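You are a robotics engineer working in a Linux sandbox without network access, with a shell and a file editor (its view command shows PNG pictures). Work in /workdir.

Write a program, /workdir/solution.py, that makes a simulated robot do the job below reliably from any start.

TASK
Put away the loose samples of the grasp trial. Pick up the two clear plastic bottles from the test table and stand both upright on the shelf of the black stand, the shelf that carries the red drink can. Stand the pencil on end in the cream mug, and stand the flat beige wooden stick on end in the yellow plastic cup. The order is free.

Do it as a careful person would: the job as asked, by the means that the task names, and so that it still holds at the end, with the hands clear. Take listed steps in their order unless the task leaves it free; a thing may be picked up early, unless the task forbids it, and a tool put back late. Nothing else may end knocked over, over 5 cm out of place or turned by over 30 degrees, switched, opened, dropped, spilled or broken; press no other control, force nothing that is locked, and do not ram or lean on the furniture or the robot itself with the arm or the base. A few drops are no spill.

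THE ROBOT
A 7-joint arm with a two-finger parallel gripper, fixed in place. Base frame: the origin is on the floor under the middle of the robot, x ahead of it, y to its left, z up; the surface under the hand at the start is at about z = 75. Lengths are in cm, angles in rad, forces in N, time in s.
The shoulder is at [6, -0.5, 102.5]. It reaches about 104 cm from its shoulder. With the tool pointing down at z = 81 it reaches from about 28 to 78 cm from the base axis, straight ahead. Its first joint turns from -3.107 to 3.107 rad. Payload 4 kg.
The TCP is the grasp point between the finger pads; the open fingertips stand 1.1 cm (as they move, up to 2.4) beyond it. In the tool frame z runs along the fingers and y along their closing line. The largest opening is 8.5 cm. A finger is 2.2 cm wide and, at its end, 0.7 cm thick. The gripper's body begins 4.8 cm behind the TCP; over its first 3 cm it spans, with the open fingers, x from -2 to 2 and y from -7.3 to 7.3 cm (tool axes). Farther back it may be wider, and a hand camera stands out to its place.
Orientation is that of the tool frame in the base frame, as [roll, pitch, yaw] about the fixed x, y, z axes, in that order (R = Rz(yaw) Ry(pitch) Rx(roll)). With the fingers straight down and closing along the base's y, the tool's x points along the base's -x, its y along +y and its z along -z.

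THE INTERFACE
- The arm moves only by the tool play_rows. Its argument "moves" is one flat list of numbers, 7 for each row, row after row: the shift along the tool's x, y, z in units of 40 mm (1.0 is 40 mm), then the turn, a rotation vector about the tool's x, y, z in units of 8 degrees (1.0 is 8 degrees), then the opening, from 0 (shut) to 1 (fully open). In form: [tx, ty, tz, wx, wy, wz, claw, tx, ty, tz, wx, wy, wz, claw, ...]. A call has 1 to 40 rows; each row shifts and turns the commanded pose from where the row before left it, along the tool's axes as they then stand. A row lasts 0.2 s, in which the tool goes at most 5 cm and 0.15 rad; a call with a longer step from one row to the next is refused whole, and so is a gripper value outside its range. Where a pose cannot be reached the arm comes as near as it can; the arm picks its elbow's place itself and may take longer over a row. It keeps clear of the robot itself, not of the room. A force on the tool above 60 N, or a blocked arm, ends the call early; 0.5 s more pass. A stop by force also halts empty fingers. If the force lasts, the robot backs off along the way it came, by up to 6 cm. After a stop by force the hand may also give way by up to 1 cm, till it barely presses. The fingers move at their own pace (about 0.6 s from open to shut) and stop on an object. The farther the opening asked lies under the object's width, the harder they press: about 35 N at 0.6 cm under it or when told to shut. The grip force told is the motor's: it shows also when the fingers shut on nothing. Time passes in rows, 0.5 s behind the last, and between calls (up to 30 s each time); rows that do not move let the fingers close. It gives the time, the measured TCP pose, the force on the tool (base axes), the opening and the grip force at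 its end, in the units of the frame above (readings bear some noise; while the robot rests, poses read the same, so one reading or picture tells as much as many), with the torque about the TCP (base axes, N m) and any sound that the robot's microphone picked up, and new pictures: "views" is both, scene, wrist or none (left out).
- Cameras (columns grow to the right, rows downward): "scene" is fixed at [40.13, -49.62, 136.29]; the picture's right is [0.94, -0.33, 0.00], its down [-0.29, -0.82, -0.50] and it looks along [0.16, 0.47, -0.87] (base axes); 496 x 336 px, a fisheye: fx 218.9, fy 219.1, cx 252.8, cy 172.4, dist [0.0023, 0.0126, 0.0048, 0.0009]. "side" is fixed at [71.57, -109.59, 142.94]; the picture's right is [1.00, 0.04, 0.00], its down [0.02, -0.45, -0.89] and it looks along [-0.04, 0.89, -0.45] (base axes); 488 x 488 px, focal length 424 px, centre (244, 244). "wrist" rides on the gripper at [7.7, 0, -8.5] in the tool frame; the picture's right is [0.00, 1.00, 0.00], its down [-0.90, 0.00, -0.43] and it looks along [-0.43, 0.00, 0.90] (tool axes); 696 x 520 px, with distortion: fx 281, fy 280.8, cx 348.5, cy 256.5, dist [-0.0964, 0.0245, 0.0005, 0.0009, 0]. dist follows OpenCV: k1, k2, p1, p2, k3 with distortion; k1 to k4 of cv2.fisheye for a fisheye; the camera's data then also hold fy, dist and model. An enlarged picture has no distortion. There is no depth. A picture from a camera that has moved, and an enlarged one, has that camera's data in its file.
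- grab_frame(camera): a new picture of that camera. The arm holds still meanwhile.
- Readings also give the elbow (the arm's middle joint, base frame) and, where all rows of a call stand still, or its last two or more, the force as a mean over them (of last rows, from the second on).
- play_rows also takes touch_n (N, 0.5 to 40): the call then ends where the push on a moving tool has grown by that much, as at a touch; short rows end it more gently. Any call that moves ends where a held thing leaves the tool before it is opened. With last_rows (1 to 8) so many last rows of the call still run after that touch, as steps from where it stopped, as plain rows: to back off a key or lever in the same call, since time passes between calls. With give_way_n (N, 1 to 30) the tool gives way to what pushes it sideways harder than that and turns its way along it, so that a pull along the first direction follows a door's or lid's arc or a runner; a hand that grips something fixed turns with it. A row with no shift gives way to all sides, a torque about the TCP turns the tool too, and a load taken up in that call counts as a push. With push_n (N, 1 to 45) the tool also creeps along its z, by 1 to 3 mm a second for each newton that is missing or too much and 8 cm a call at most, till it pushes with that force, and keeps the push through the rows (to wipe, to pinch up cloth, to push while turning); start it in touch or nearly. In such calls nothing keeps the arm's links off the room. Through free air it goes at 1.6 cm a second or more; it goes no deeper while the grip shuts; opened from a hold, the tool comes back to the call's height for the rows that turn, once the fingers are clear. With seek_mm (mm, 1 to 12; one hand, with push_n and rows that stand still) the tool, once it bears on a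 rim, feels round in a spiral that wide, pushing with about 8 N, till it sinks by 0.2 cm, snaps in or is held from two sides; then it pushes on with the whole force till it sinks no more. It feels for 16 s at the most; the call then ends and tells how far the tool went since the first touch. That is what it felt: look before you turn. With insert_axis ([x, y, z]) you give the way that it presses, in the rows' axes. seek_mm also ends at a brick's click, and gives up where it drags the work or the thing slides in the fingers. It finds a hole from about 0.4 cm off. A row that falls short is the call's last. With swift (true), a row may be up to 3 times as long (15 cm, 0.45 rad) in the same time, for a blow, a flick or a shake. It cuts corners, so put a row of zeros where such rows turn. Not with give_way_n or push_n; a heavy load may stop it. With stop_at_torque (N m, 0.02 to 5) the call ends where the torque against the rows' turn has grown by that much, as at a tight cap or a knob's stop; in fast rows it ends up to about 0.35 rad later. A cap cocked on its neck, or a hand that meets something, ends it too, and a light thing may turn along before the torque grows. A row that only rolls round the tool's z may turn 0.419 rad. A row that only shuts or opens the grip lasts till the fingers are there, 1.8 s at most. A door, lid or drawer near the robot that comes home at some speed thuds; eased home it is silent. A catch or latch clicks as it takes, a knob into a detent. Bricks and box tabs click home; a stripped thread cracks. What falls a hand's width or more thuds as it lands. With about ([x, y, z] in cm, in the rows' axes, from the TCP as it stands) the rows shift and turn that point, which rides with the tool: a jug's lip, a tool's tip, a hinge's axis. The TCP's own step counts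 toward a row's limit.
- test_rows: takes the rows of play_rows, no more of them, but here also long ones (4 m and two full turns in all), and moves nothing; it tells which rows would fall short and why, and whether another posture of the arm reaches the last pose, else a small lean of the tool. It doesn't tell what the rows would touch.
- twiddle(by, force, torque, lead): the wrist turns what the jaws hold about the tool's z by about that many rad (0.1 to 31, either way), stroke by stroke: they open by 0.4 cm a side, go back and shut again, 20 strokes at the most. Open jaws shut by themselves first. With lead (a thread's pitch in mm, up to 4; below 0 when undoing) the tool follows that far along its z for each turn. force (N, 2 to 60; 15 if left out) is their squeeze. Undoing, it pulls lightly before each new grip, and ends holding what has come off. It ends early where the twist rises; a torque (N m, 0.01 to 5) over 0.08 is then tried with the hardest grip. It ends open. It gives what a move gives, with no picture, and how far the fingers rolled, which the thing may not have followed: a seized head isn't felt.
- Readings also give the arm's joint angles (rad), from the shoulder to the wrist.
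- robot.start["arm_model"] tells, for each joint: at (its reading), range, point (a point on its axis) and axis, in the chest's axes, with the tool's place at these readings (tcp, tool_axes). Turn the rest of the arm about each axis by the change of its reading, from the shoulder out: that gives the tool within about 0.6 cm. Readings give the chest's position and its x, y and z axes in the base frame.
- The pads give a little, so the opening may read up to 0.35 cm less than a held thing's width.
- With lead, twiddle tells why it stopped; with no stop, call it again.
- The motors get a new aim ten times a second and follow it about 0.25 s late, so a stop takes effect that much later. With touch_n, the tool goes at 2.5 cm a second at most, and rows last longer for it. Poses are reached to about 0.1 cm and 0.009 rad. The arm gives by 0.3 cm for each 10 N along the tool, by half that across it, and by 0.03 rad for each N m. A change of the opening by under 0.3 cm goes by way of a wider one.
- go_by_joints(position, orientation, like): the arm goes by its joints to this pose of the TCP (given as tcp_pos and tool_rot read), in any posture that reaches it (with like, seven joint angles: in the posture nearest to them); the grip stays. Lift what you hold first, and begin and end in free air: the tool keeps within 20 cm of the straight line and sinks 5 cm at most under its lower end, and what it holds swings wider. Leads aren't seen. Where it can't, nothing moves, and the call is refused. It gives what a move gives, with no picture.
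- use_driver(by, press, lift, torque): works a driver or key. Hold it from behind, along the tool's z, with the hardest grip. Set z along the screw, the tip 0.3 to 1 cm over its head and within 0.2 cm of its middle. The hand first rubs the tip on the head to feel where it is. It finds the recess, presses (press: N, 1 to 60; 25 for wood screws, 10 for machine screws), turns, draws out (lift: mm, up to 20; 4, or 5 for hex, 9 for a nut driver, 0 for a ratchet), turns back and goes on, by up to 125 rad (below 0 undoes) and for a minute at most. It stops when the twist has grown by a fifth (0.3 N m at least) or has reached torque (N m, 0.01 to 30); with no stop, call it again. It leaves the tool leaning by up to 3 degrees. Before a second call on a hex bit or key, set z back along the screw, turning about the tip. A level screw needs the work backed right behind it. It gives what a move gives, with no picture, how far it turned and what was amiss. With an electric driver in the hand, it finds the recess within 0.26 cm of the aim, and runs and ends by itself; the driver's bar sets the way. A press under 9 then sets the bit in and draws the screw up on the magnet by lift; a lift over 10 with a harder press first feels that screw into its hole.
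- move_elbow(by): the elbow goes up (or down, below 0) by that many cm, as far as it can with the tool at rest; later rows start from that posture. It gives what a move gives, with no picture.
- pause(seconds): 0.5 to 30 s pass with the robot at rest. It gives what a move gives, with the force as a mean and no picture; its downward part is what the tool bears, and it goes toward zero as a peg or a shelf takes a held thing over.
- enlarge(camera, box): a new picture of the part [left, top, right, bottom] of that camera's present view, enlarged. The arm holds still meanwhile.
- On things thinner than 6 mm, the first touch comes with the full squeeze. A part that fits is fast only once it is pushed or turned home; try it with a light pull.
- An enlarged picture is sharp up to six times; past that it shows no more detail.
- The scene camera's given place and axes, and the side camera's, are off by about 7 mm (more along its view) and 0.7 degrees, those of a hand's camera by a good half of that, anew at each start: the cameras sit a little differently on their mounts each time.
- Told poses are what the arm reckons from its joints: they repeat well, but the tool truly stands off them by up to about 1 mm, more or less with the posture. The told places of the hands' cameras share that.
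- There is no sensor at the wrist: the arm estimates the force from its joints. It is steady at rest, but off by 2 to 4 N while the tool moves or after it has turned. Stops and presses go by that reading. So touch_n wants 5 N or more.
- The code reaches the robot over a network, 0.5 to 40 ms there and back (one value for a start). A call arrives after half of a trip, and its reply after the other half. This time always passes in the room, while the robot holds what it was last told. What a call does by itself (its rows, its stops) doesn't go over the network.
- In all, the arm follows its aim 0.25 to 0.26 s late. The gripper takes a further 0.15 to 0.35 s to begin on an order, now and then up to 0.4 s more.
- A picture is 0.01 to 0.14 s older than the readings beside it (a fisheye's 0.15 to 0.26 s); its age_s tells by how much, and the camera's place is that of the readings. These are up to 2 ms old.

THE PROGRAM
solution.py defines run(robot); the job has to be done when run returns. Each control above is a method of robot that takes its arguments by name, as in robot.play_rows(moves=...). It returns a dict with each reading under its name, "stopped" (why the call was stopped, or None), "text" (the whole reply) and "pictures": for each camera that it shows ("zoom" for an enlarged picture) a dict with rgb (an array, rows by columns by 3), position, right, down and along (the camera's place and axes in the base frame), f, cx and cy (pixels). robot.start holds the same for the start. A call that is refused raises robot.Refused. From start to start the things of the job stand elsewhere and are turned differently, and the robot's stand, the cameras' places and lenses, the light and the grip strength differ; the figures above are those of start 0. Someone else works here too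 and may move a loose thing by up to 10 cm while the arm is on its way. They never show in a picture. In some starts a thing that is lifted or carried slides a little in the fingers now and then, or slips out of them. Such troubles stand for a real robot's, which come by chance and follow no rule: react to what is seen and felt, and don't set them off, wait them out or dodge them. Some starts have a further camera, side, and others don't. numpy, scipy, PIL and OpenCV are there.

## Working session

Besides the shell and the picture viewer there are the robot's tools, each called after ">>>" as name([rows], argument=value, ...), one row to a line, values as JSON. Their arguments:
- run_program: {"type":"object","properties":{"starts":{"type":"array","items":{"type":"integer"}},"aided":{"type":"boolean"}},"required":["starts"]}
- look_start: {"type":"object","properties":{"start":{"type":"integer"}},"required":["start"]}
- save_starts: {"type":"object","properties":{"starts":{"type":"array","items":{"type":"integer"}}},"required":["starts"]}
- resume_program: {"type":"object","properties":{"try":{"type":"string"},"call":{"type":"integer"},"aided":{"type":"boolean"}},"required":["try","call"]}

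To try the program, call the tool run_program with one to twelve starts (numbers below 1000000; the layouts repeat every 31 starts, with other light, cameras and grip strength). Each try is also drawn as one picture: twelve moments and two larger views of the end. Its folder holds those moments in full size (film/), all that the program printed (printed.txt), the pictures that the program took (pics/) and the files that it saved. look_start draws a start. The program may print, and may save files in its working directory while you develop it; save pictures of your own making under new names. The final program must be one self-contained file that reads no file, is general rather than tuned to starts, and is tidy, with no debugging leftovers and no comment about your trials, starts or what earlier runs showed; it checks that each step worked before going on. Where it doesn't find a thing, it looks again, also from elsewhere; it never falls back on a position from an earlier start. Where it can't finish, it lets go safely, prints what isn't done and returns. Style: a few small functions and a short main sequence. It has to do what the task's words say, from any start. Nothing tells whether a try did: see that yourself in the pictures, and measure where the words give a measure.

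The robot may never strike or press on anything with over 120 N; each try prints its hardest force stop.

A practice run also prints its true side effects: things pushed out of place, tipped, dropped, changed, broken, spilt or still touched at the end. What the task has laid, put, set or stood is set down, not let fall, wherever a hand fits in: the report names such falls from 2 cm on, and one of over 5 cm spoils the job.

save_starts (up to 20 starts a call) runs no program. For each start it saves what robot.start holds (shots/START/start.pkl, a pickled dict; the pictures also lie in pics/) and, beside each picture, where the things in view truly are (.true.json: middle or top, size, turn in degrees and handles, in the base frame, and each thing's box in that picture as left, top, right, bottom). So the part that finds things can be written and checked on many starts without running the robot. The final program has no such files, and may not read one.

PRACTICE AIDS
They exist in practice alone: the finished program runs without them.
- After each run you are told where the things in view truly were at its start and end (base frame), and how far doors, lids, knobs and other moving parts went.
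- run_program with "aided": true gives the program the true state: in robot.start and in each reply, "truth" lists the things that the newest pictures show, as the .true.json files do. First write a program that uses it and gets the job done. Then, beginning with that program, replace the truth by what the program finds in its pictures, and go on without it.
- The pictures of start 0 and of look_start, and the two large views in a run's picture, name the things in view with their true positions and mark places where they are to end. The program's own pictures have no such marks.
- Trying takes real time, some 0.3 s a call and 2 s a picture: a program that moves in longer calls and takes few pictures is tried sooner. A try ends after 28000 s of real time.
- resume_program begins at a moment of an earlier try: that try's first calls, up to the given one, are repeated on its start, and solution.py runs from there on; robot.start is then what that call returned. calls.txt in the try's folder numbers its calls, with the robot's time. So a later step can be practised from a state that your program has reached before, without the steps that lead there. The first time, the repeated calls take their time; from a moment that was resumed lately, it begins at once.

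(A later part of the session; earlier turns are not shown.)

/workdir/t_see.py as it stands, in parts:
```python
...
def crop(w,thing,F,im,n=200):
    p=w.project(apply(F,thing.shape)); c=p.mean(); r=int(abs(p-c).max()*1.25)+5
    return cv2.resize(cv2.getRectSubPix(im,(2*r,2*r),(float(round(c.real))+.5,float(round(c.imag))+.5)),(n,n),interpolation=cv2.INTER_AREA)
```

>>> run_program(starts=[210,218,32,37,124,125,126,127,128,129,130,131])

```text
start 210: the program ran to its end; ended at 370 s after 184 calls; force stops 0; side effects: none; picture: runs/024_start210/film.png
truly, at the start (base frame, cm): water bottle middle [69.4, -34.9, 78.1], turned -121.0 degrees; black stand shelf top [96.8, 14.8, 100.6], turned -90.0 degrees; water bottle middle [83.1, -19.7, 78.1], turned -21.0 degrees; pencil middle [32.8, 9.2, 75.5], turned 10.0 degrees; mug middle [41.6, 36.2, 79.7], turned 89.0 degrees; black stand middle [96.7, 12.5, 95.7], turned -90.0 degrees; wooden spacer middle [30.0, -18.3, 75.9], turned 130.0 degrees; plastic cup middle [50.0, 10.6, 80.0], turned 163.0 degrees
truly, at the end (base frame, cm): water bottle middle [95.2, 4.4, 110.7], turned 146.0 degrees; black stand shelf top [96.8, 14.8, 100.6], turned -90.0 degrees; water bottle middle [81.4, 4.2, 110.7], turned 91.0 degrees; pencil middle [44.2, 33.8, 83.2], turned -12.0 degrees; mug middle [41.6, 36.2, 79.7], turned 89.0 degrees; black stand middle [96.7, 12.5, 95.7], turned -90.0 degrees; wooden spacer middle [50.0, 10.5, 82.7], turned 69.0 degrees; plastic cup middle [50.0, 10.6, 80.0], turned 163.0 degrees
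truly, parts that move: turntable run button slides from 0 (shut) to 2 (open) mm: -0 at the start, -0 to -0 on the way, -0 at the end; rail carriage slides from 0 (shut) to 90 (open) mm: 0 at the start, 0 to 0 on the way, 0 at the end
All samples are put away.

start 218: the program ran to its end; ended at 382 s after 187 calls; force stops 0; side effects: none; picture: runs/024_start218/film.png
truly, at the start (base frame, cm): water bottle middle [69.4, -34.9, 78.1], turned -121.0 degrees; black stand shelf top [96.8, 14.8, 100.6], turned -90.0 degrees; water bottle middle [83.1, -19.7, 78.1], turned -21.0 degrees; pencil middle [39.6, -10.8, 75.5], turned 85.0 degrees; mug middle [32.0, 27.9, 79.7], turned 179.0 degrees; black stand middle [96.7, 12.5, 95.7], turned -90.0 degrees; wooden spacer middle [27.3, -31.4, 75.9], turned 78.0 degrees; plastic cup middle [55.6, 8.8, 80.0], turned -6.0 degrees
truly, at the end (base frame, cm): water bottle middle [95.2, 4.7, 110.7], turned 146.0 degrees; black stand shelf top [96.8, 14.8, 100.6], turned -90.0 degrees; water bottle middle [81.2, 4.6, 110.7], turned 91.0 degrees; pencil middle [32.9, 28.9, 82.2], turned -47.0 degrees; mug middle [32.0, 27.9, 79.7], turned 179.0 degrees; black stand middle [96.7, 12.5, 95.7], turned -90.0 degrees; wooden spacer middle [55.6, 8.6, 82.7], turned 96.0 degrees; plastic cup middle [55.6, 8.8, 80.0], turned -6.0 degrees
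truly, parts that move: rail carriage slides from 0 (shut) to 90 (open) mm: 0 at the start, 0 to 0 on the way, 0 at the end
All samples are put away.

start 32: the program ran to its end; ended at 494 s after 242 calls; force stops 0; side effects: none; picture: runs/024_start32/film.png
truly, at the start (base frame, cm): water bottle middle [69.4, -34.9, 78.1], turned -121.0 degrees; black stand shelf top [96.8, 14.8, 100.6], turned -90.0 degrees; water bottle middle [83.1, -19.7, 78.1], turned -21.0 degrees; pencil middle [39.6, -10.8, 75.5], turned 85.0 degrees; mug middle [32.0, 27.9, 79.7], turned 179.0 degrees; black stand middle [96.7, 12.5, 95.7], turned -90.0 degrees; wooden spacer middle [27.3, -31.4, 75.9], turned 78.0 degrees; plastic cup middle [55.6, 8.8, 80.0], turned -6.0 degrees
truly, at the end (base frame, cm): water bottle middle [94.9, 4.7, 110.7], turned 146.0 degrees; black stand shelf top [96.8, 14.8, 100.6], turned -90.0 degrees; water bottle middle [81.0, 4.7, 110.7], turned 91.0 degrees; pencil middle [32.9, 29.1, 82.3], turned 131.0 degrees; mug middle [32.0, 27.9, 79.7], turned 179.0 degrees; black stand middle [96.7, 12.5, 95.7], turned -90.0 degrees; wooden spacer middle [55.6, 9.1, 82.7], turned -9.0 degrees; plastic cup middle [55.6, 8.8, 80.0], turned -6.0 degrees
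truly, parts that move: remote power button slides from 0 (shut) to 1 (open) mm: -0 at the start, -0 to -0 on the way, -0 at the end; rail carriage slides from 0 (shut) to 90 (open) mm: 0 at the start, 0 to 0 on the way, 0 at the end
Setback with the pencil: the arm stopped on its way: the held thing left the tool; the commanded pose is now the measured one.
Setback with the stick: it slipped out of the fingers.
All samples are put away.

start 37: the program ran to its end; ended at 432 s after 211 calls; force stops 0; side effects: none; picture: runs/024_start37/film.png
truly, at the start (base frame, cm): water bottle middle [69.4, -34.9, 78.1], turned -121.0 degrees; black stand shelf top [96.8, 14.8, 100.6], turned -90.0 degrees; water bottle middle [83.1, -19.7, 78.1], turned -21.0 degrees; pencil middle [29.4, 0.7, 75.5], turned 7.0 degrees; mug middle [38.1, 10.2, 79.7], turned -91.0 degrees; black stand middle [96.7, 12.5, 95.7], turned -90.0 degrees; wooden spacer middle [31.8, -10.5, 75.9], turned -150.0 degrees; plastic cup middle [59.2, 10.2, 80.0], turned 43.0 degrees
truly, at the end (base frame, cm): water bottle middle [94.9, 4.7, 110.7], turned 146.0 degrees; black stand shelf top [96.8, 14.8, 100.6], turned -90.0 degrees; water bottle middle [81.2, 4.5, 110.7], turned 91.0 degrees; pencil middle [39.1, 9.6, 83.1], turned -71.0 degrees; mug middle [38.1, 10.2, 79.7], turned -91.0 degrees; black stand middle [96.7, 12.5, 95.7], turned -90.0 degrees; wooden spacer middle [59.4, 10.1, 82.7], turned 144.0 degrees; plastic cup middle [59.2, 10.2, 80.0], turned 43.0 degrees
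truly, parts that move: remote power button slides from 0 (shut) to 1 (open) mm: -0 at the start, -0 to -0 on the way, -0 at the end; remote dimmer button slides from 0 (shut) to 1 (open) mm: -0 at the start, -0 to -0 on the way, -0 at the end
Setback with the stick: the fingers did not shut on it.
All samples are put away.

start 124: the program ran to its end; ended at 378 s after 184 calls; force stops 0; side effects: none; picture: runs/024_start124/film.png
truly, at the start (base frame, cm): water bottle middle [69.4, -34.9, 78.1], turned -121.0 degrees; black stand shelf top [96.8, 14.8, 100.6], turned -90.0 degrees; water bottle middle [83.1, -19.7, 78.1], turned -21.0 degrees; pencil middle [26.2, 11.1, 75.5], turned -144.0 degrees; mug middle [60.8, 30.3, 79.7], turned -168.0 degrees; black stand middle [96.7, 12.5, 95.7], turned -90.0 degrees; wooden spacer middle [29.6, -44.7, 75.9], turned -88.0 degrees; plastic cup middle [57.7, 9.3, 80.0], turned 91.0 degrees
truly, at the end (base frame, cm): water bottle middle [94.8, 5.1, 110.7], turned 146.0 degrees; black stand shelf top [96.8, 14.8, 100.6], turned -90.0 degrees; water bottle middle [81.0, 4.6, 110.7], turned 91.0 degrees; pencil middle [63.8, 30.2, 82.2], turned 164.0 degrees; mug middle [60.8, 30.3, 79.7], turned -168.0 degrees; black stand middle [96.7, 12.5, 95.7], turned -90.0 degrees; wooden spacer middle [57.7, 9.5, 82.7], turned 49.0 degrees; plastic cup middle [57.7, 9.3, 80.0], turned 91.0 degrees
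truly, parts that move: remote power button slides from 0 (shut) to 1 (open) mm: -0 at the start, -0 to -0 on the way, -0 at the end; rail carriage slides from 0 (shut) to 90 (open) mm: 0 at the start, 0 to 0 on the way, 0 at the end
All samples are put away.

start 125: the program ran to its end; ended at 496 s after 246 calls; force stops 0; side effects: none; picture: runs/024_start125/film.png
truly, at the start (base frame, cm): water bottle middle [69.4, -34.9, 78.1], turned -121.0 degrees; black stand shelf top [96.8, 14.8, 100.6], turned -90.0 degrees; water bottle middle [83.1, -19.7, 78.1], turned -21.0 degrees; pencil middle [39.6, -10.8, 75.5], turned 85.0 degrees; mug middle [32.0, 27.9, 79.7], turned 179.0 degrees; black stand middle [96.7, 12.5, 95.7], turned -90.0 degrees; wooden spacer middle [27.3, -31.4, 75.9], turned 78.0 degrees; plastic cup middle [55.6, 8.8, 80.0], turned -6.0 degrees
truly, at the end (base frame, cm): water bottle middle [95.4, 4.6, 110.7], turned 145.0 degrees; black stand shelf top [96.8, 14.8, 100.6], turned -90.0 degrees; water bottle middle [81.1, 4.3, 110.7], turned 90.0 degrees; pencil middle [32.9, 29.0, 82.2], turned -57.0 degrees; mug middle [32.0, 27.9, 79.7], turned 179.0 degrees; black stand middle [96.7, 12.5, 95.7], turned -90.0 degrees; wooden spacer middle [55.7, 8.9, 82.7], turned 91.0 degrees; plastic cup middle [55.6, 8.8, 80.0], turned -6.0 degrees
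truly, parts that move: rail carriage slides from 0 (shut) to 90 (open) mm: 0 at the start, 0 to 0 on the way, 0 at the end
Setback with the pencil: the arm stopped on its way: the held thing left the tool; the commanded pose is now the measured one.
Setback with the pencil: it slipped out of the fingers.
All samples are put away.

start 126: the program ran to its end; ended at 395 s after 183 calls; force stops 0; side effects: none; picture: runs/024_start126/film.png
truly, at the start (base frame, cm): water bottle middle [69.4, -54.9, 78.1], turned -121.0 degrees; black stand shelf top [96.7, -5.2, 100.6], turned -90.0 degrees; water bottle middle [83.1, -39.7, 78.1], turned -21.0 degrees; pencil middle [32.7, -15.0, 75.5], turned -175.0 degrees; mug middle [40.1, -3.9, 79.7], turned -4.0 degrees; black stand middle [96.7, -7.5, 95.7], turned -90.0 degrees; wooden spacer middle [39.4, -55.8, 75.9], turned -125.0 degrees; plastic cup middle [66.3, -12.3, 80.0], turned -7.0 degrees
truly, at the end (base frame, cm): water bottle middle [97.2, -15.7, 110.7], turned 115.0 degrees; black stand shelf top [96.7, -5.2, 100.6], turned -90.0 degrees; water bottle middle [81.2, -15.2, 110.7], turned 60.0 degrees; pencil middle [38.7, -2.5, 82.2], turned -106.0 degrees; mug middle [40.1, -3.9, 79.7], turned -4.0 degrees; black stand middle [96.7, -7.5, 95.7], turned -90.0 degrees; wooden spacer middle [66.3, -12.6, 82.7], turned 97.0 degrees; plastic cup middle [66.3, -12.3, 80.0], turned -7.0 degrees; bottle cap middle [81.2, -15.2, 120.6], turned 60.0 degrees
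truly, parts that move: rail carriage slides from 0 (shut) to 90 (open) mm: 0 at the start, 0 to 0 on the way, 0 at the end
All samples are put away.

start 127: the program ran to its end; ended at 616 s after 309 calls; force stops 0; side effects: none; picture: runs/024_start127/film.png
truly, at the start (base frame, cm): water bottle middle [69.4, -34.9, 78.1], turned -121.0 degrees; black stand shelf top [96.8, 14.8, 100.6], turned -90.0 degrees; water bottle middle [83.1, -19.7, 78.1], turned -21.0 degrees; pencil middle [34.9, -5.1, 75.5], turned 151.0 degrees; mug middle [44.5, 39.0, 79.7], turned 52.0 degrees; black stand middle [96.7, 12.5, 95.7], turned -90.0 degrees; wooden spacer middle [30.1, -45.0, 75.9], turned -52.0 degrees; plastic cup middle [51.0, 9.2, 80.0], turned 119.0 degrees
truly, at the end (base frame, cm): water bottle middle [95.3, 4.8, 110.7], turned 146.0 degrees; black stand shelf top [96.8, 14.8, 100.6], turned -90.0 degrees; water bottle middle [81.4, 4.7, 110.7], turned 91.0 degrees; pencil middle [44.6, 36.8, 82.2], turned 163.0 degrees; mug middle [44.5, 39.0, 79.7], turned 52.0 degrees; black stand middle [96.7, 12.5, 95.7], turned -90.0 degrees; wooden spacer middle [52.4, 8.9, 82.7], turned 86.0 degrees; plastic cup middle [52.5, 9.1, 80.0], turned 109.0 degrees
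truly, parts that move: turntable run button slides from 0 (shut) to 2 (open) mm: -0 at the start, -0 to -0 on the way, -0 at the end; rail carriage slides from 0 (shut) to 90 (open) mm: 0 at the start, 0 to 0 on the way, 0 at the end
Setback with the pencil: it slipped out of the fingers.
Setback with the stick: the arm stopped on its way: the held thing left the tool; the commanded pose is now the measured one.
Setback with the stick: the arm stopped on its way: the held thing left the tool; the commanded pose is now the measured one.
Setback with the stick: it slipped out of the fingers.
All samples are put away.

start 128: the program ran to its end; ended at 497 s after 239 calls; force stops 0; side effects: none; picture: runs/024_start128/film.png
truly, at the start (base frame, cm): water bottle middle [69.4, -34.9, 78.1], turned -121.0 degrees; black stand shelf top [96.8, 14.8, 100.6], turned -90.0 degrees; water bottle middle [83.1, -19.7, 78.1], turned -21.0 degrees; pencil middle [37.2, -7.3, 75.5], turned -61.0 degrees; mug middle [56.2, 23.6, 79.7], turned -122.0 degrees; black stand middle [96.7, 12.5, 95.7], turned -90.0 degrees; wooden spacer middle [39.7, -39.2, 75.9], turned -93.0 degrees; plastic cup middle [62.3, 9.7, 80.0], turned -85.0 degrees
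truly, at the end (base frame, cm): water bottle middle [90.9, 4.9, 110.7], turned 108.0 degrees; black stand shelf top [96.8, 14.8, 100.6], turned -90.0 degrees; water bottle middle [79.0, 4.8, 110.7], turned 91.0 degrees; pencil middle [58.4, 24.4, 82.2], turned 146.0 degrees; mug middle [56.2, 23.6, 79.7], turned -122.0 degrees; black stand middle [96.7, 12.5, 95.7], turned -90.0 degrees; wooden spacer middle [62.6, 9.7, 82.7], turned -144.0 degrees; plastic cup middle [62.4, 9.7, 80.0], turned -85.0 degrees
truly, parts that move: rail carriage slides from 0 (shut) to 90 (open) mm: 0 at the start, 0 to 0 on the way, 0 at the end
Setback with the pencil: it has moved.
Setback with the pencil: the arm stopped on its way: the held thing left the tool; the commanded pose is now the measured one.
All samples are put away.

start 129: the program ran to its end; ended at 377 s after 183 calls; force stops 0; side effects: none; picture: runs/024_start129/film.png
truly, at the start (base frame, cm): water bottle middle [69.4, -39.9, 78.1], turned -121.0 degrees; black stand shelf top [96.8, 9.8, 100.6], turned -90.0 degrees; water bottle middle [83.1, -24.7, 78.1], turned -21.0 degrees; pencil middle [40.6, 8.9, 75.5], turned 126.0 degrees; mug middle [32.4, 30.0, 79.7], turned -113.0 degrees; black stand middle [96.7, 7.5, 95.7], turned -90.0 degrees; wooden spacer middle [28.3, -15.5, 75.9], turned -98.0 degrees; plastic cup middle [59.5, 4.3, 80.0], turned -92.0 degrees
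truly, at the end (base frame, cm): water bottle middle [95.2, -0.3, 110.7], turned 145.0 degrees; black stand shelf top [96.8, 9.8, 100.6], turned -90.0 degrees; water bottle middle [81.3, -0.3, 110.7], turned 76.0 degrees; pencil middle [32.5, 33.0, 82.2], turned -55.0 degrees; mug middle [32.4, 30.0, 79.7], turned -113.0 degrees; black stand middle [96.7, 7.5, 95.7], turned -90.0 degrees; wooden spacer middle [59.6, 4.2, 82.7], turned -47.0 degrees; plastic cup middle [59.5, 4.3, 80.0], turned -92.0 degrees; bottle cap middle [81.3, -0.3, 120.6], turned 76.0 degrees
truly, parts that move: remote power button slides from 0 (shut) to 1 (open) mm: -0 at the start, -0 to -0 on the way, -0 at the end; turntable run button slides from 0 (shut) to 2 (open) mm: -0 at the start, -0 to -0 on the way, -0 at the end
All samples are put away.

start 130: the program ran to its end; ended at 372 s after 184 calls; force stops 0; side effects: none; picture: runs/024_start130/film.png
truly, at the start (base frame, cm): water bottle middle [69.4, -34.9, 78.1], turned -121.0 degrees; black stand shelf top [96.8, 14.8, 100.6], turned -90.0 degrees; water bottle middle [83.1, -19.7, 78.1], turned -21.0 degrees; pencil middle [29.4, 0.7, 75.5], turned 7.0 degrees; mug middle [38.1, 10.2, 79.7], turned -91.0 degrees; black stand middle [96.7, 12.5, 95.7], turned -90.0 degrees; wooden spacer middle [31.8, -10.5, 75.9], turned -150.0 degrees; plastic cup middle [59.2, 10.2, 80.0], turned 43.0 degrees
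truly, at the end (base frame, cm): water bottle middle [95.2, 4.3, 110.7], turned 146.0 degrees; black stand shelf top [96.8, 14.8, 100.6], turned -90.0 degrees; water bottle middle [81.1, 4.3, 110.7], turned 90.0 degrees; pencil middle [38.7, 10.6, 82.3], turned -68.0 degrees; mug middle [38.1, 10.2, 79.7], turned -91.0 degrees; black stand middle [96.7, 12.5, 95.7], turned -90.0 degrees; wooden spacer middle [59.3, 10.1, 82.7], turned 139.0 degrees; plastic cup middle [59.2, 10.2, 80.0], turned 43.0 degrees
All samples are put away.

start 131: the program ran to its end; ended at 495 s after 241 calls; force stops 0; side effects: none; picture: runs/024_start131/film.png
truly, at the start (base frame, cm): water bottle middle [69.4, -39.9, 78.1], turned -121.0 degrees; black stand shelf top [96.8, 9.8, 100.6], turned -90.0 degrees; water bottle middle [83.1, -24.7, 78.1], turned -21.0 degrees; pencil middle [38.9, -1.1, 75.5], turned 149.0 degrees; mug middle [53.1, 24.8, 79.7], turned -81.0 degrees; black stand middle [96.7, 7.5, 95.7], turned -90.0 degrees; wooden spacer middle [27.1, -14.1, 75.9], turned 53.0 degrees; plastic cup middle [56.6, 4.4, 80.0], turned -87.0 degrees
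truly, at the end (base frame, cm): water bottle middle [95.0, -0.6, 110.7], turned 145.0 degrees; black stand shelf top [96.8, 9.8, 100.6], turned -90.0 degrees; water bottle middle [81.0, -0.3, 110.7], turned 86.0 degrees; pencil middle [54.1, 25.9, 82.2], turned 146.0 degrees; mug middle [53.1, 24.8, 79.7], turned -81.0 degrees; black stand middle [96.7, 7.5, 95.7], turned -90.0 degrees; wooden spacer middle [56.4, 4.3, 82.7], turned -163.0 degrees; plastic cup middle [56.7, 4.4, 80.0], turned -87.0 degrees; bottle cap middle [81.0, -0.3, 120.6], turned 86.0 degrees
Setback with the stick: it slipped out of the fingers.
Setback with the stick: the arm stopped on its way: the held thing left the tool; the commanded pose is now the measured one.
All samples are put away.
```

View /workdir/runs/024_start210/film.png

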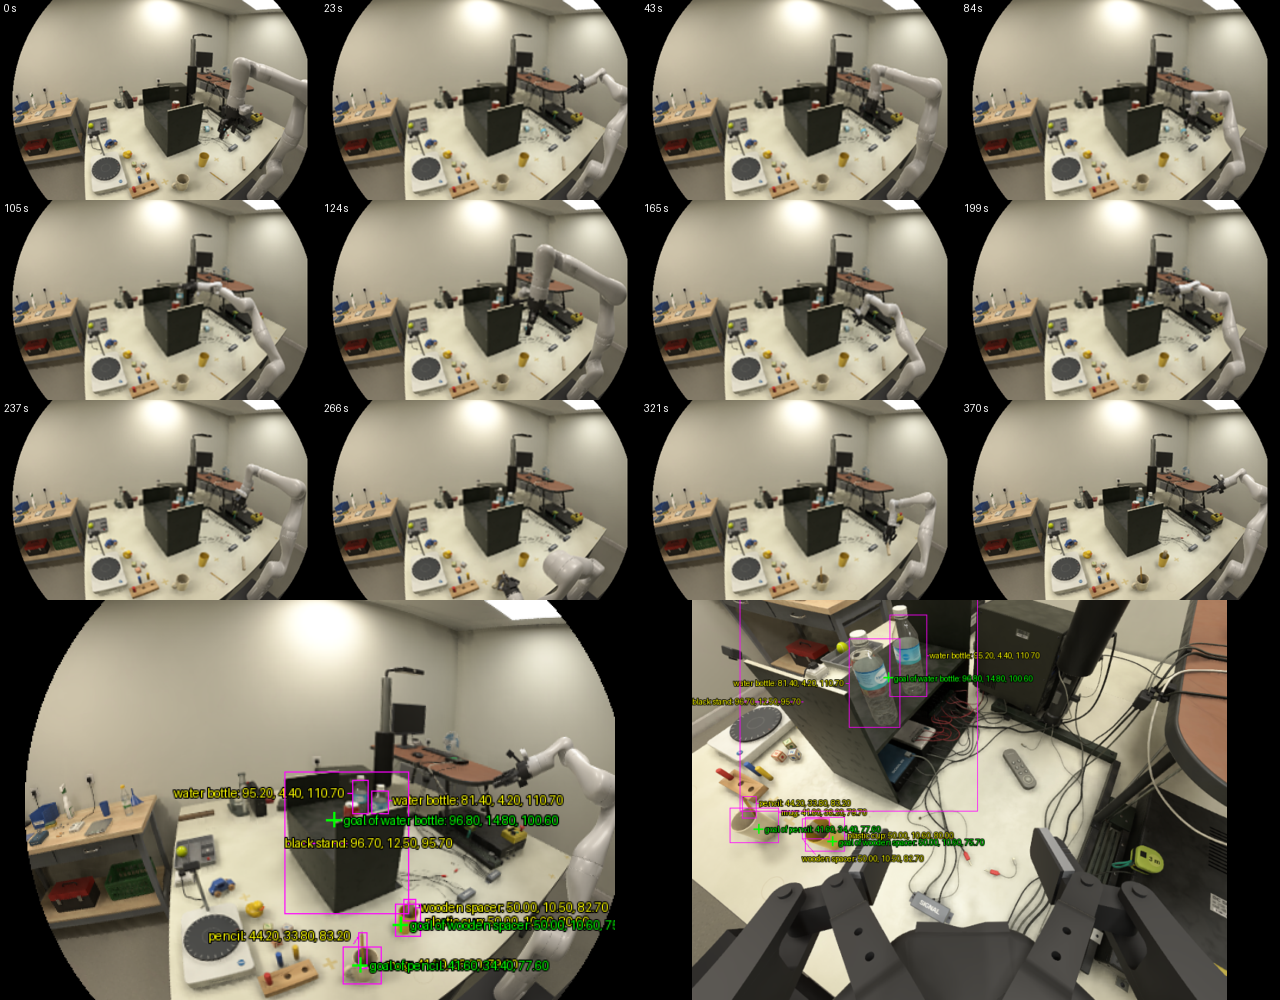

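View /workdir/runs/024_start127/film.png

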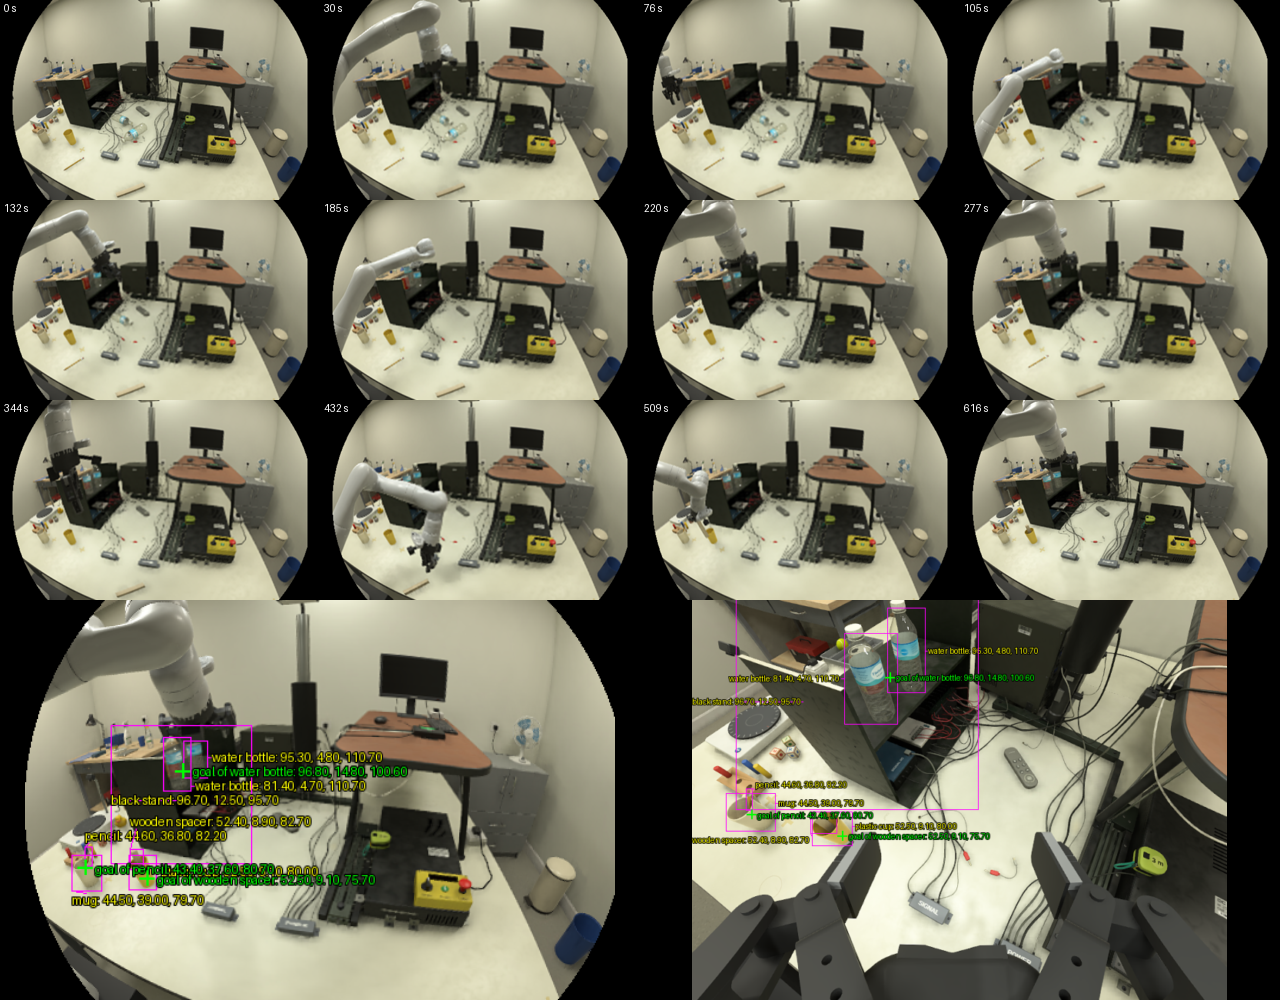

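```bash
cd /workdir && ls runs/024_start210/pics | grep png | tr '\n' ' '; echo; ls runs/024_start37/pics | grep png | tr '\n' ' '; echo; ls runs/024_start127/pics | grep png | tr '\n' ' '; echo; cut -c1-170 runs/024_start127/calls.txt | sed -n 165,312p
```

```text
000_scene.png 000_side.png 000_wrist.png 003_wrist.png 006_wrist.png 010_wrist.png 012_wrist.png 015_wrist.png 017_wrist.png 022_wrist.png 024_wrist.png 028_wrist.png 034_wrist.png 040_wrist.png 043_wrist.png 048_wrist.png 051_wrist.png 065_wrist.png 068_wrist.png 072_wrist.png 074_wrist.png 076_wrist.png 082_wrist.png 088_wrist.png 092_wrist.png 100_wrist.png 102_wrist.png 113_wrist.png 117_wrist.png 120_wrist.png 123_wrist.png 126_wrist.png 132_wrist.png 137_wrist.png 141_wrist.png 144_wrist.png 146_wrist.png 151_wrist.png 156_wrist.png 160_wrist.png 163_wrist.png 166_wrist.png 168_wrist.png 170_wrist.png 175_wrist.png 180_wrist.png 184_wrist.png 187_wrist.png 189_wrist.png 194_wrist.png 198_wrist.png 202_wrist.png 205_wrist.png 209_wrist.png 212_wrist.png 214_wrist.png 
000_scene.png 000_side.png 000_wrist.png 003_wrist.png 006_wrist.png 010_wrist.png 012_wrist.png 015_wrist.png 017_wrist.png 022_wrist.png 024_wrist.png 028_wrist.png 034_wrist.png 040_wrist.png 043_wrist.png 048_wrist.png 051_wrist.png 063_wrist.png 067_wrist.png 070_wrist.png 073_wrist.png 075_wrist.png 081_wrist.png 087_wrist.png 091_wrist.png 099_wrist.png 101_wrist.png 112_wrist.png 116_wrist.png 119_wrist.png 122_wrist.png 125_wrist.png 131_wrist.png 136_wrist.png 140_wrist.png 143_wrist.png 145_wrist.png 150_wrist.png 155_wrist.png 158_wrist.png 162_wrist.png 165_wrist.png 167_wrist.png 169_wrist.png 175_wrist.png 189_wrist.png 192_wrist.png 195_wrist.png 198_wrist.png 200_wrist.png 206_wrist.png 212_wrist.png 215_wrist.png 217_wrist.png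 219_wrist.png 224_wrist.png 228_wrist.png 232_wrist.png 235_wrist.png 238_wrist.png 242_wrist.png 244_wrist.png 
000_scene.png 000_side.png 000_wrist.png 003_wrist.png 006_wrist.png 010_wrist.png 012_wrist.png 015_wrist.png 017_wrist.png 022_wrist.png 024_wrist.png 028_wrist.png 034_wrist.png 040_wrist.png 043_wrist.png 048_wrist.png 051_wrist.png 063_wrist.png 067_wrist.png 070_wrist.png 073_wrist.png 075_wrist.png 081_wrist.png 087_wrist.png 090_wrist.png 099_wrist.png 101_wrist.png 112_wrist.png 116_wrist.png 119_wrist.png 122_wrist.png 125_wrist.png 130_wrist.png 136_wrist.png 146_wrist.png 149_wrist.png 152_wrist.png 154_wrist.png 157_wrist.png 162_wrist.png 167_wrist.png 170_wrist.png 175_wrist.png 177_wrist.png 182_wrist.png 187_wrist.png 190_wrist.png 193_wrist.png 197_wrist.png 200_wrist.png 202_wrist.png 207_wrist.png 212_wrist.png 215_wrist.png 224_wrist.png 227_wrist.png 230_wrist.png 233_wrist.png 236_wrist.png 242_wrist.png 247_wrist.png 250_wrist.png 259_wrist.png 262_wrist.png 265_wrist.png 268_wrist.png 270_wrist.png 275_wrist.png 280_wrist.png 283_wrist.png 288_wrist.png 295_wrist.png 298_wrist.png 301_wrist.png 303_wrist.png 305_wrist.png 312_wrist.png 317_wrist.png 320_wrist.png 324_wrist.png 326_wrist.png 330_wrist.png 334_wrist.png 338_wrist.png 341_wrist.png 345_wrist.png 347_wrist.png 349_wrist.png 
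165 344.4 s grab_frame
166 347.0 s go_by_joints
167 348.2 s go_by_joints
168 348.2 s grab_frame
169 352.6 s go_by_joints
170 352.7 s grab_frame
171 362.3 s play_rows
172 366.9 s go_by_joints
173 369.0 s go_by_joints
174 369.0 s grab_frame
175 370.2 s play_rows
176 373.1 s play_rows
177 375.2 s play_rows
178 376.8 s play_rows
179 376.8 s grab_frame
180 377.7 s play_rows
181 379.8 s play_rows
182 379.8 s grab_frame
183 382.5 s go_by_joints
184 383.6 s play_rows
185 385.1 s play_rows
186 386.6 s play_rows
187 389.0 s go_by_joints
188 391.0 s go_by_joints
189 393.1 s go_by_joints
190 393.1 s grab_frame
191 394.9 s go_by_joints
192 396.6 s go_by_joints
193 396.6 s grab_frame
194 398.3 s go_by_joints
195 400.2 s go_by_joints
196 400.3 s grab_frame
197 402.8 s go_by_joints
198 404.2 s go_by_joints
199 404.2 s grab_frame
200 408.7 s go_by_joints
201 408.7 s grab_frame
202 418.1 s play_rows
203 423.8 s go_by_joints
204 429.0 s go_by_joints
205 431.9 s go_by_joints
206 431.9 s grab_frame
207 433.1 s play_rows
208 436.0 s play_rows
209 438.1 s play_rows
210 439.2 s play_rows
211 439.2 s grab_frame
212 440.2 s play_rows
213 442.1 s play_rows
214 442.1 s grab_frame
215 445.7 s go_by_joints
216 448.8 s go_by_joints
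217 450.1 s play_rows
218 451.6 s play_rows
219 453.1 s play_rows
220 455.2 s go_by_joints
221 458.1 s go_by_joints
222 458.1 s grab_frame
223 460.0 s go_by_joints
224 461.6 s go_by_joints
225 461.7 s grab_frame
226 463.7 s go_by_joints
227 465.5 s go_by_joints
228 465.5 s grab_frame
229 466.9 s go_by_joints
230 468.6 s go_by_joints
231 468.7 s grab_frame
232 473.1 s go_by_joints
233 473.1 s grab_frame
234 482.3 s play_rows
235 484.9 s go_by_joints
236 487.1 s go_by_joints
237 487.1 s grab_frame
238 488.3 s play_rows
239 491.2 s play_rows
240 493.4 s play_rows
241 494.9 s play_rows
242 494.9 s grab_frame
243 495.9 s play_rows
244 497.8 s play_rows
245 497.8 s grab_frame
246 501.9 s go_by_joints
247 506.1 s go_by_joints
248 509.4 s go_by_joints
249 509.4 s grab_frame
250 512.1 s play_rows
251 513.4 s play_rows
252 515.2 s play_rows
253 516.5 s play_rows
254 518.9 s go_by_joints
255 521.4 s go_by_joints
256 521.4 s grab_frame
257 523.3 s go_by_joints
258 525.0 s go_by_joints
259 525.0 s grab_frame
260 526.8 s go_by_joints
261 528.9 s go_by_joints
262 528.9 s grab_frame
263 531.3 s go_by_joints
264 531.3 s grab_frame
265 535.8 s go_by_joints
266 535.8 s grab_frame
267 548.2 s play_rows
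268 550.7 s go_by_joints
269 555.3 s go_by_joints
270 557.7 s go_by_joints
271 561.6 s go_by_joints
272 561.6 s grab_frame
273 562.8 s play_rows
274 565.8 s play_rows
275 567.9 s play_rows
276 569.4 s play_rows
277 569.4 s grab_frame
278 570.4 s play_rows
279 572.3 s play_rows
280 572.3 s grab_frame
281 575.8 s go_by_joints
282 578.4 s go_by_joints
283 578.4 s grab_frame
284 581.4 s play_rows
285 581.4 s grab_frame
286 582.6 s play_rows
287 587.2 s play_rows
288 590.9 s play_rows
289 590.9 s grab_frame
290 592.1 s play_rows
291 593.8 s play_rows
292 595.1 s play_rows
293 595.1 s grab_frame
294 597.4 s go_by_joints
295 599.2 s go_by_joints
296 601.8 s go_by_joints
297 601.8 s grab_frame
298 604.0 s go_by_joints
299 605.3 s go_by_joints
300 605.3 s grab_frame
301 607.5 s go_by_joints
302 609.2 s go_by_joints
303 609.2 s grab_frame
304 611.7 s go_by_joints
305 611.8 s grab_frame
306 616.2 s go_by_joints
307 616.2 s grab_frame
```

```bash
cd /workdir && python - <<'E'
from PIL import Image, ImageDraw
def sheet(items, out, cols=3):
    W,H=696,400
    im=Image.new('RGB',(W*cols,H*((len(items)+cols-1)//cols)))
    for i,(r,n) in enumerate(items):
        p=Image.open(f'runs/024_start{r}/pics/{n:03d}_wrist.png').convert('RGB').crop((0,0,W,H))
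        ImageDraw.Draw(p).text((5,5),f'{r}/{n}',fill=(255,0,0))
        im.paste(p,((i%cols)*W,(i//cols)*H))
    im.save(out)
sheet([(210,146),(210,151),(210,156),(210,160),(37,150),(37,155)],'/tmp/a.png')
sheet([(127,270),(127,288),(127,295),(127,298),(127,324),(127,334)],'/tmp/b.png')
E
```

```text
(no output)
```

View /tmp/a.png

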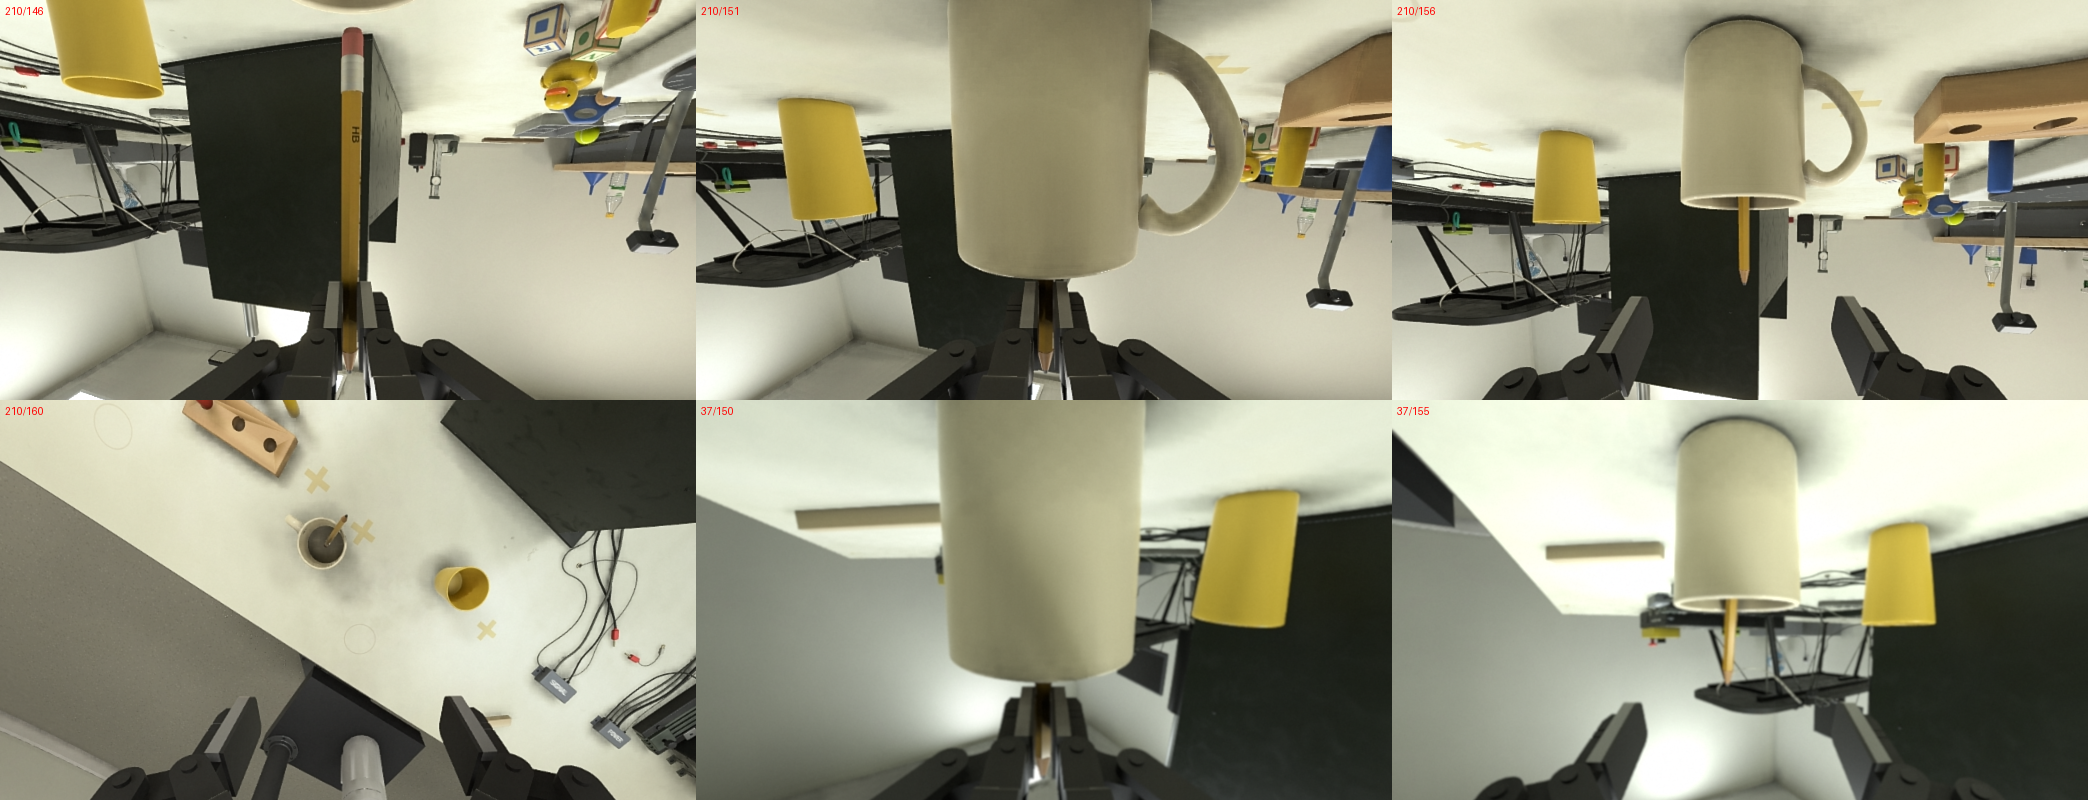

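View /tmp/b.png

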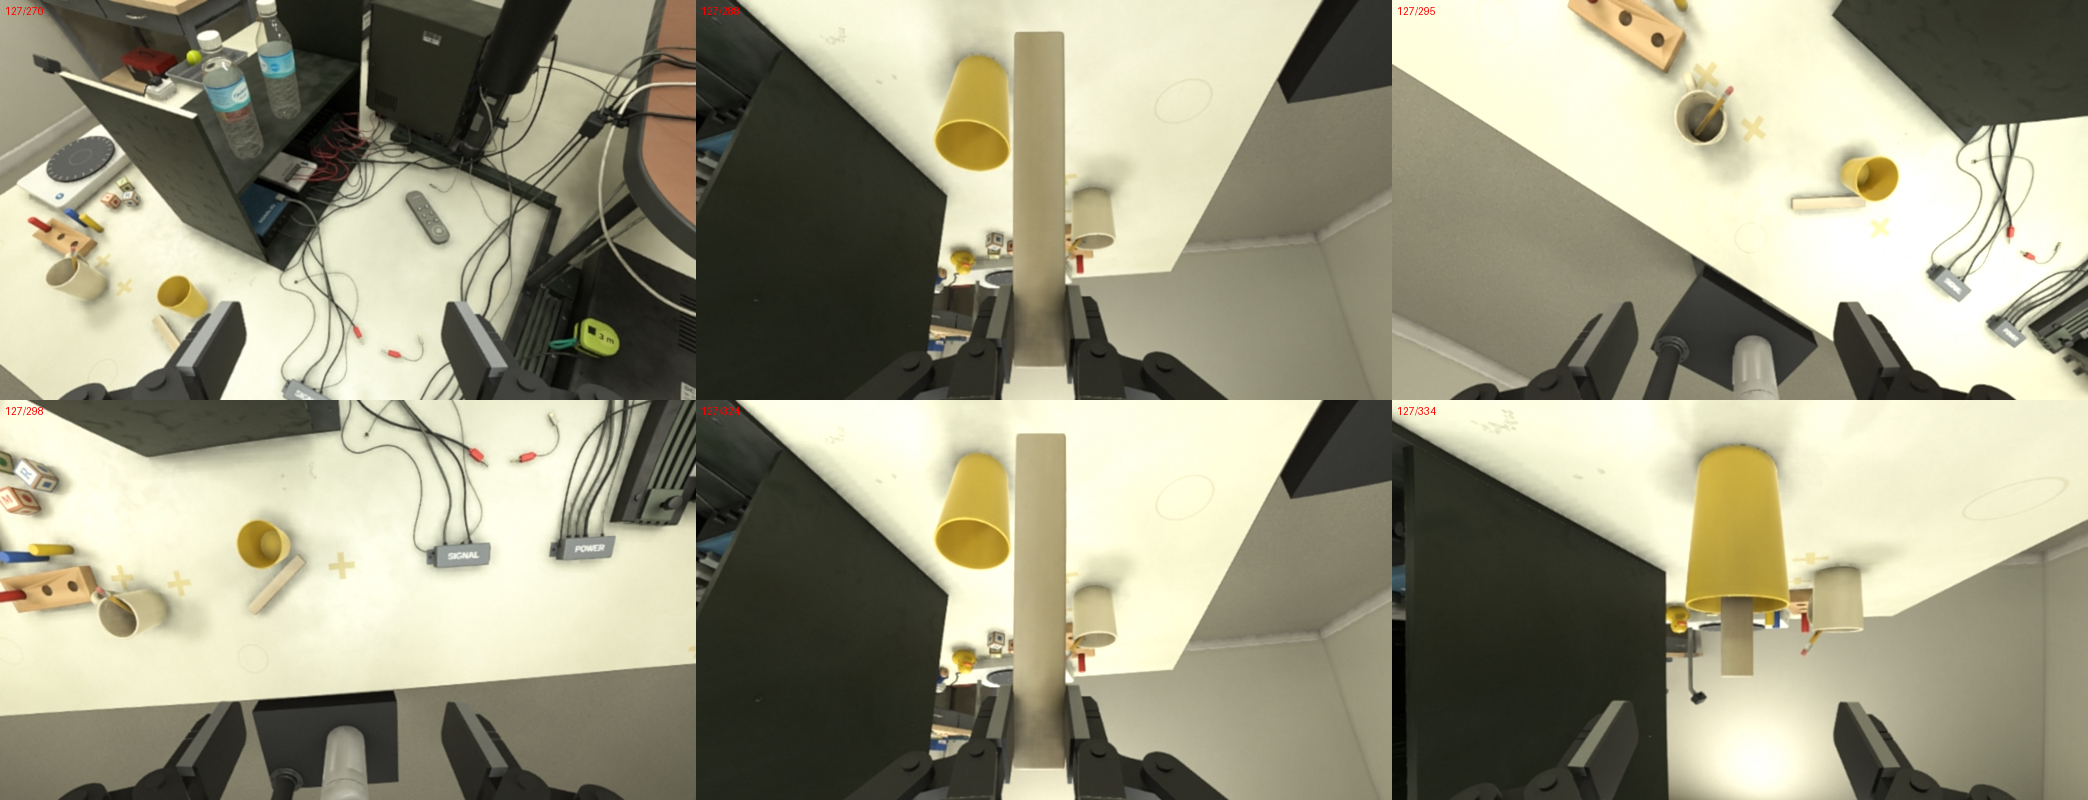

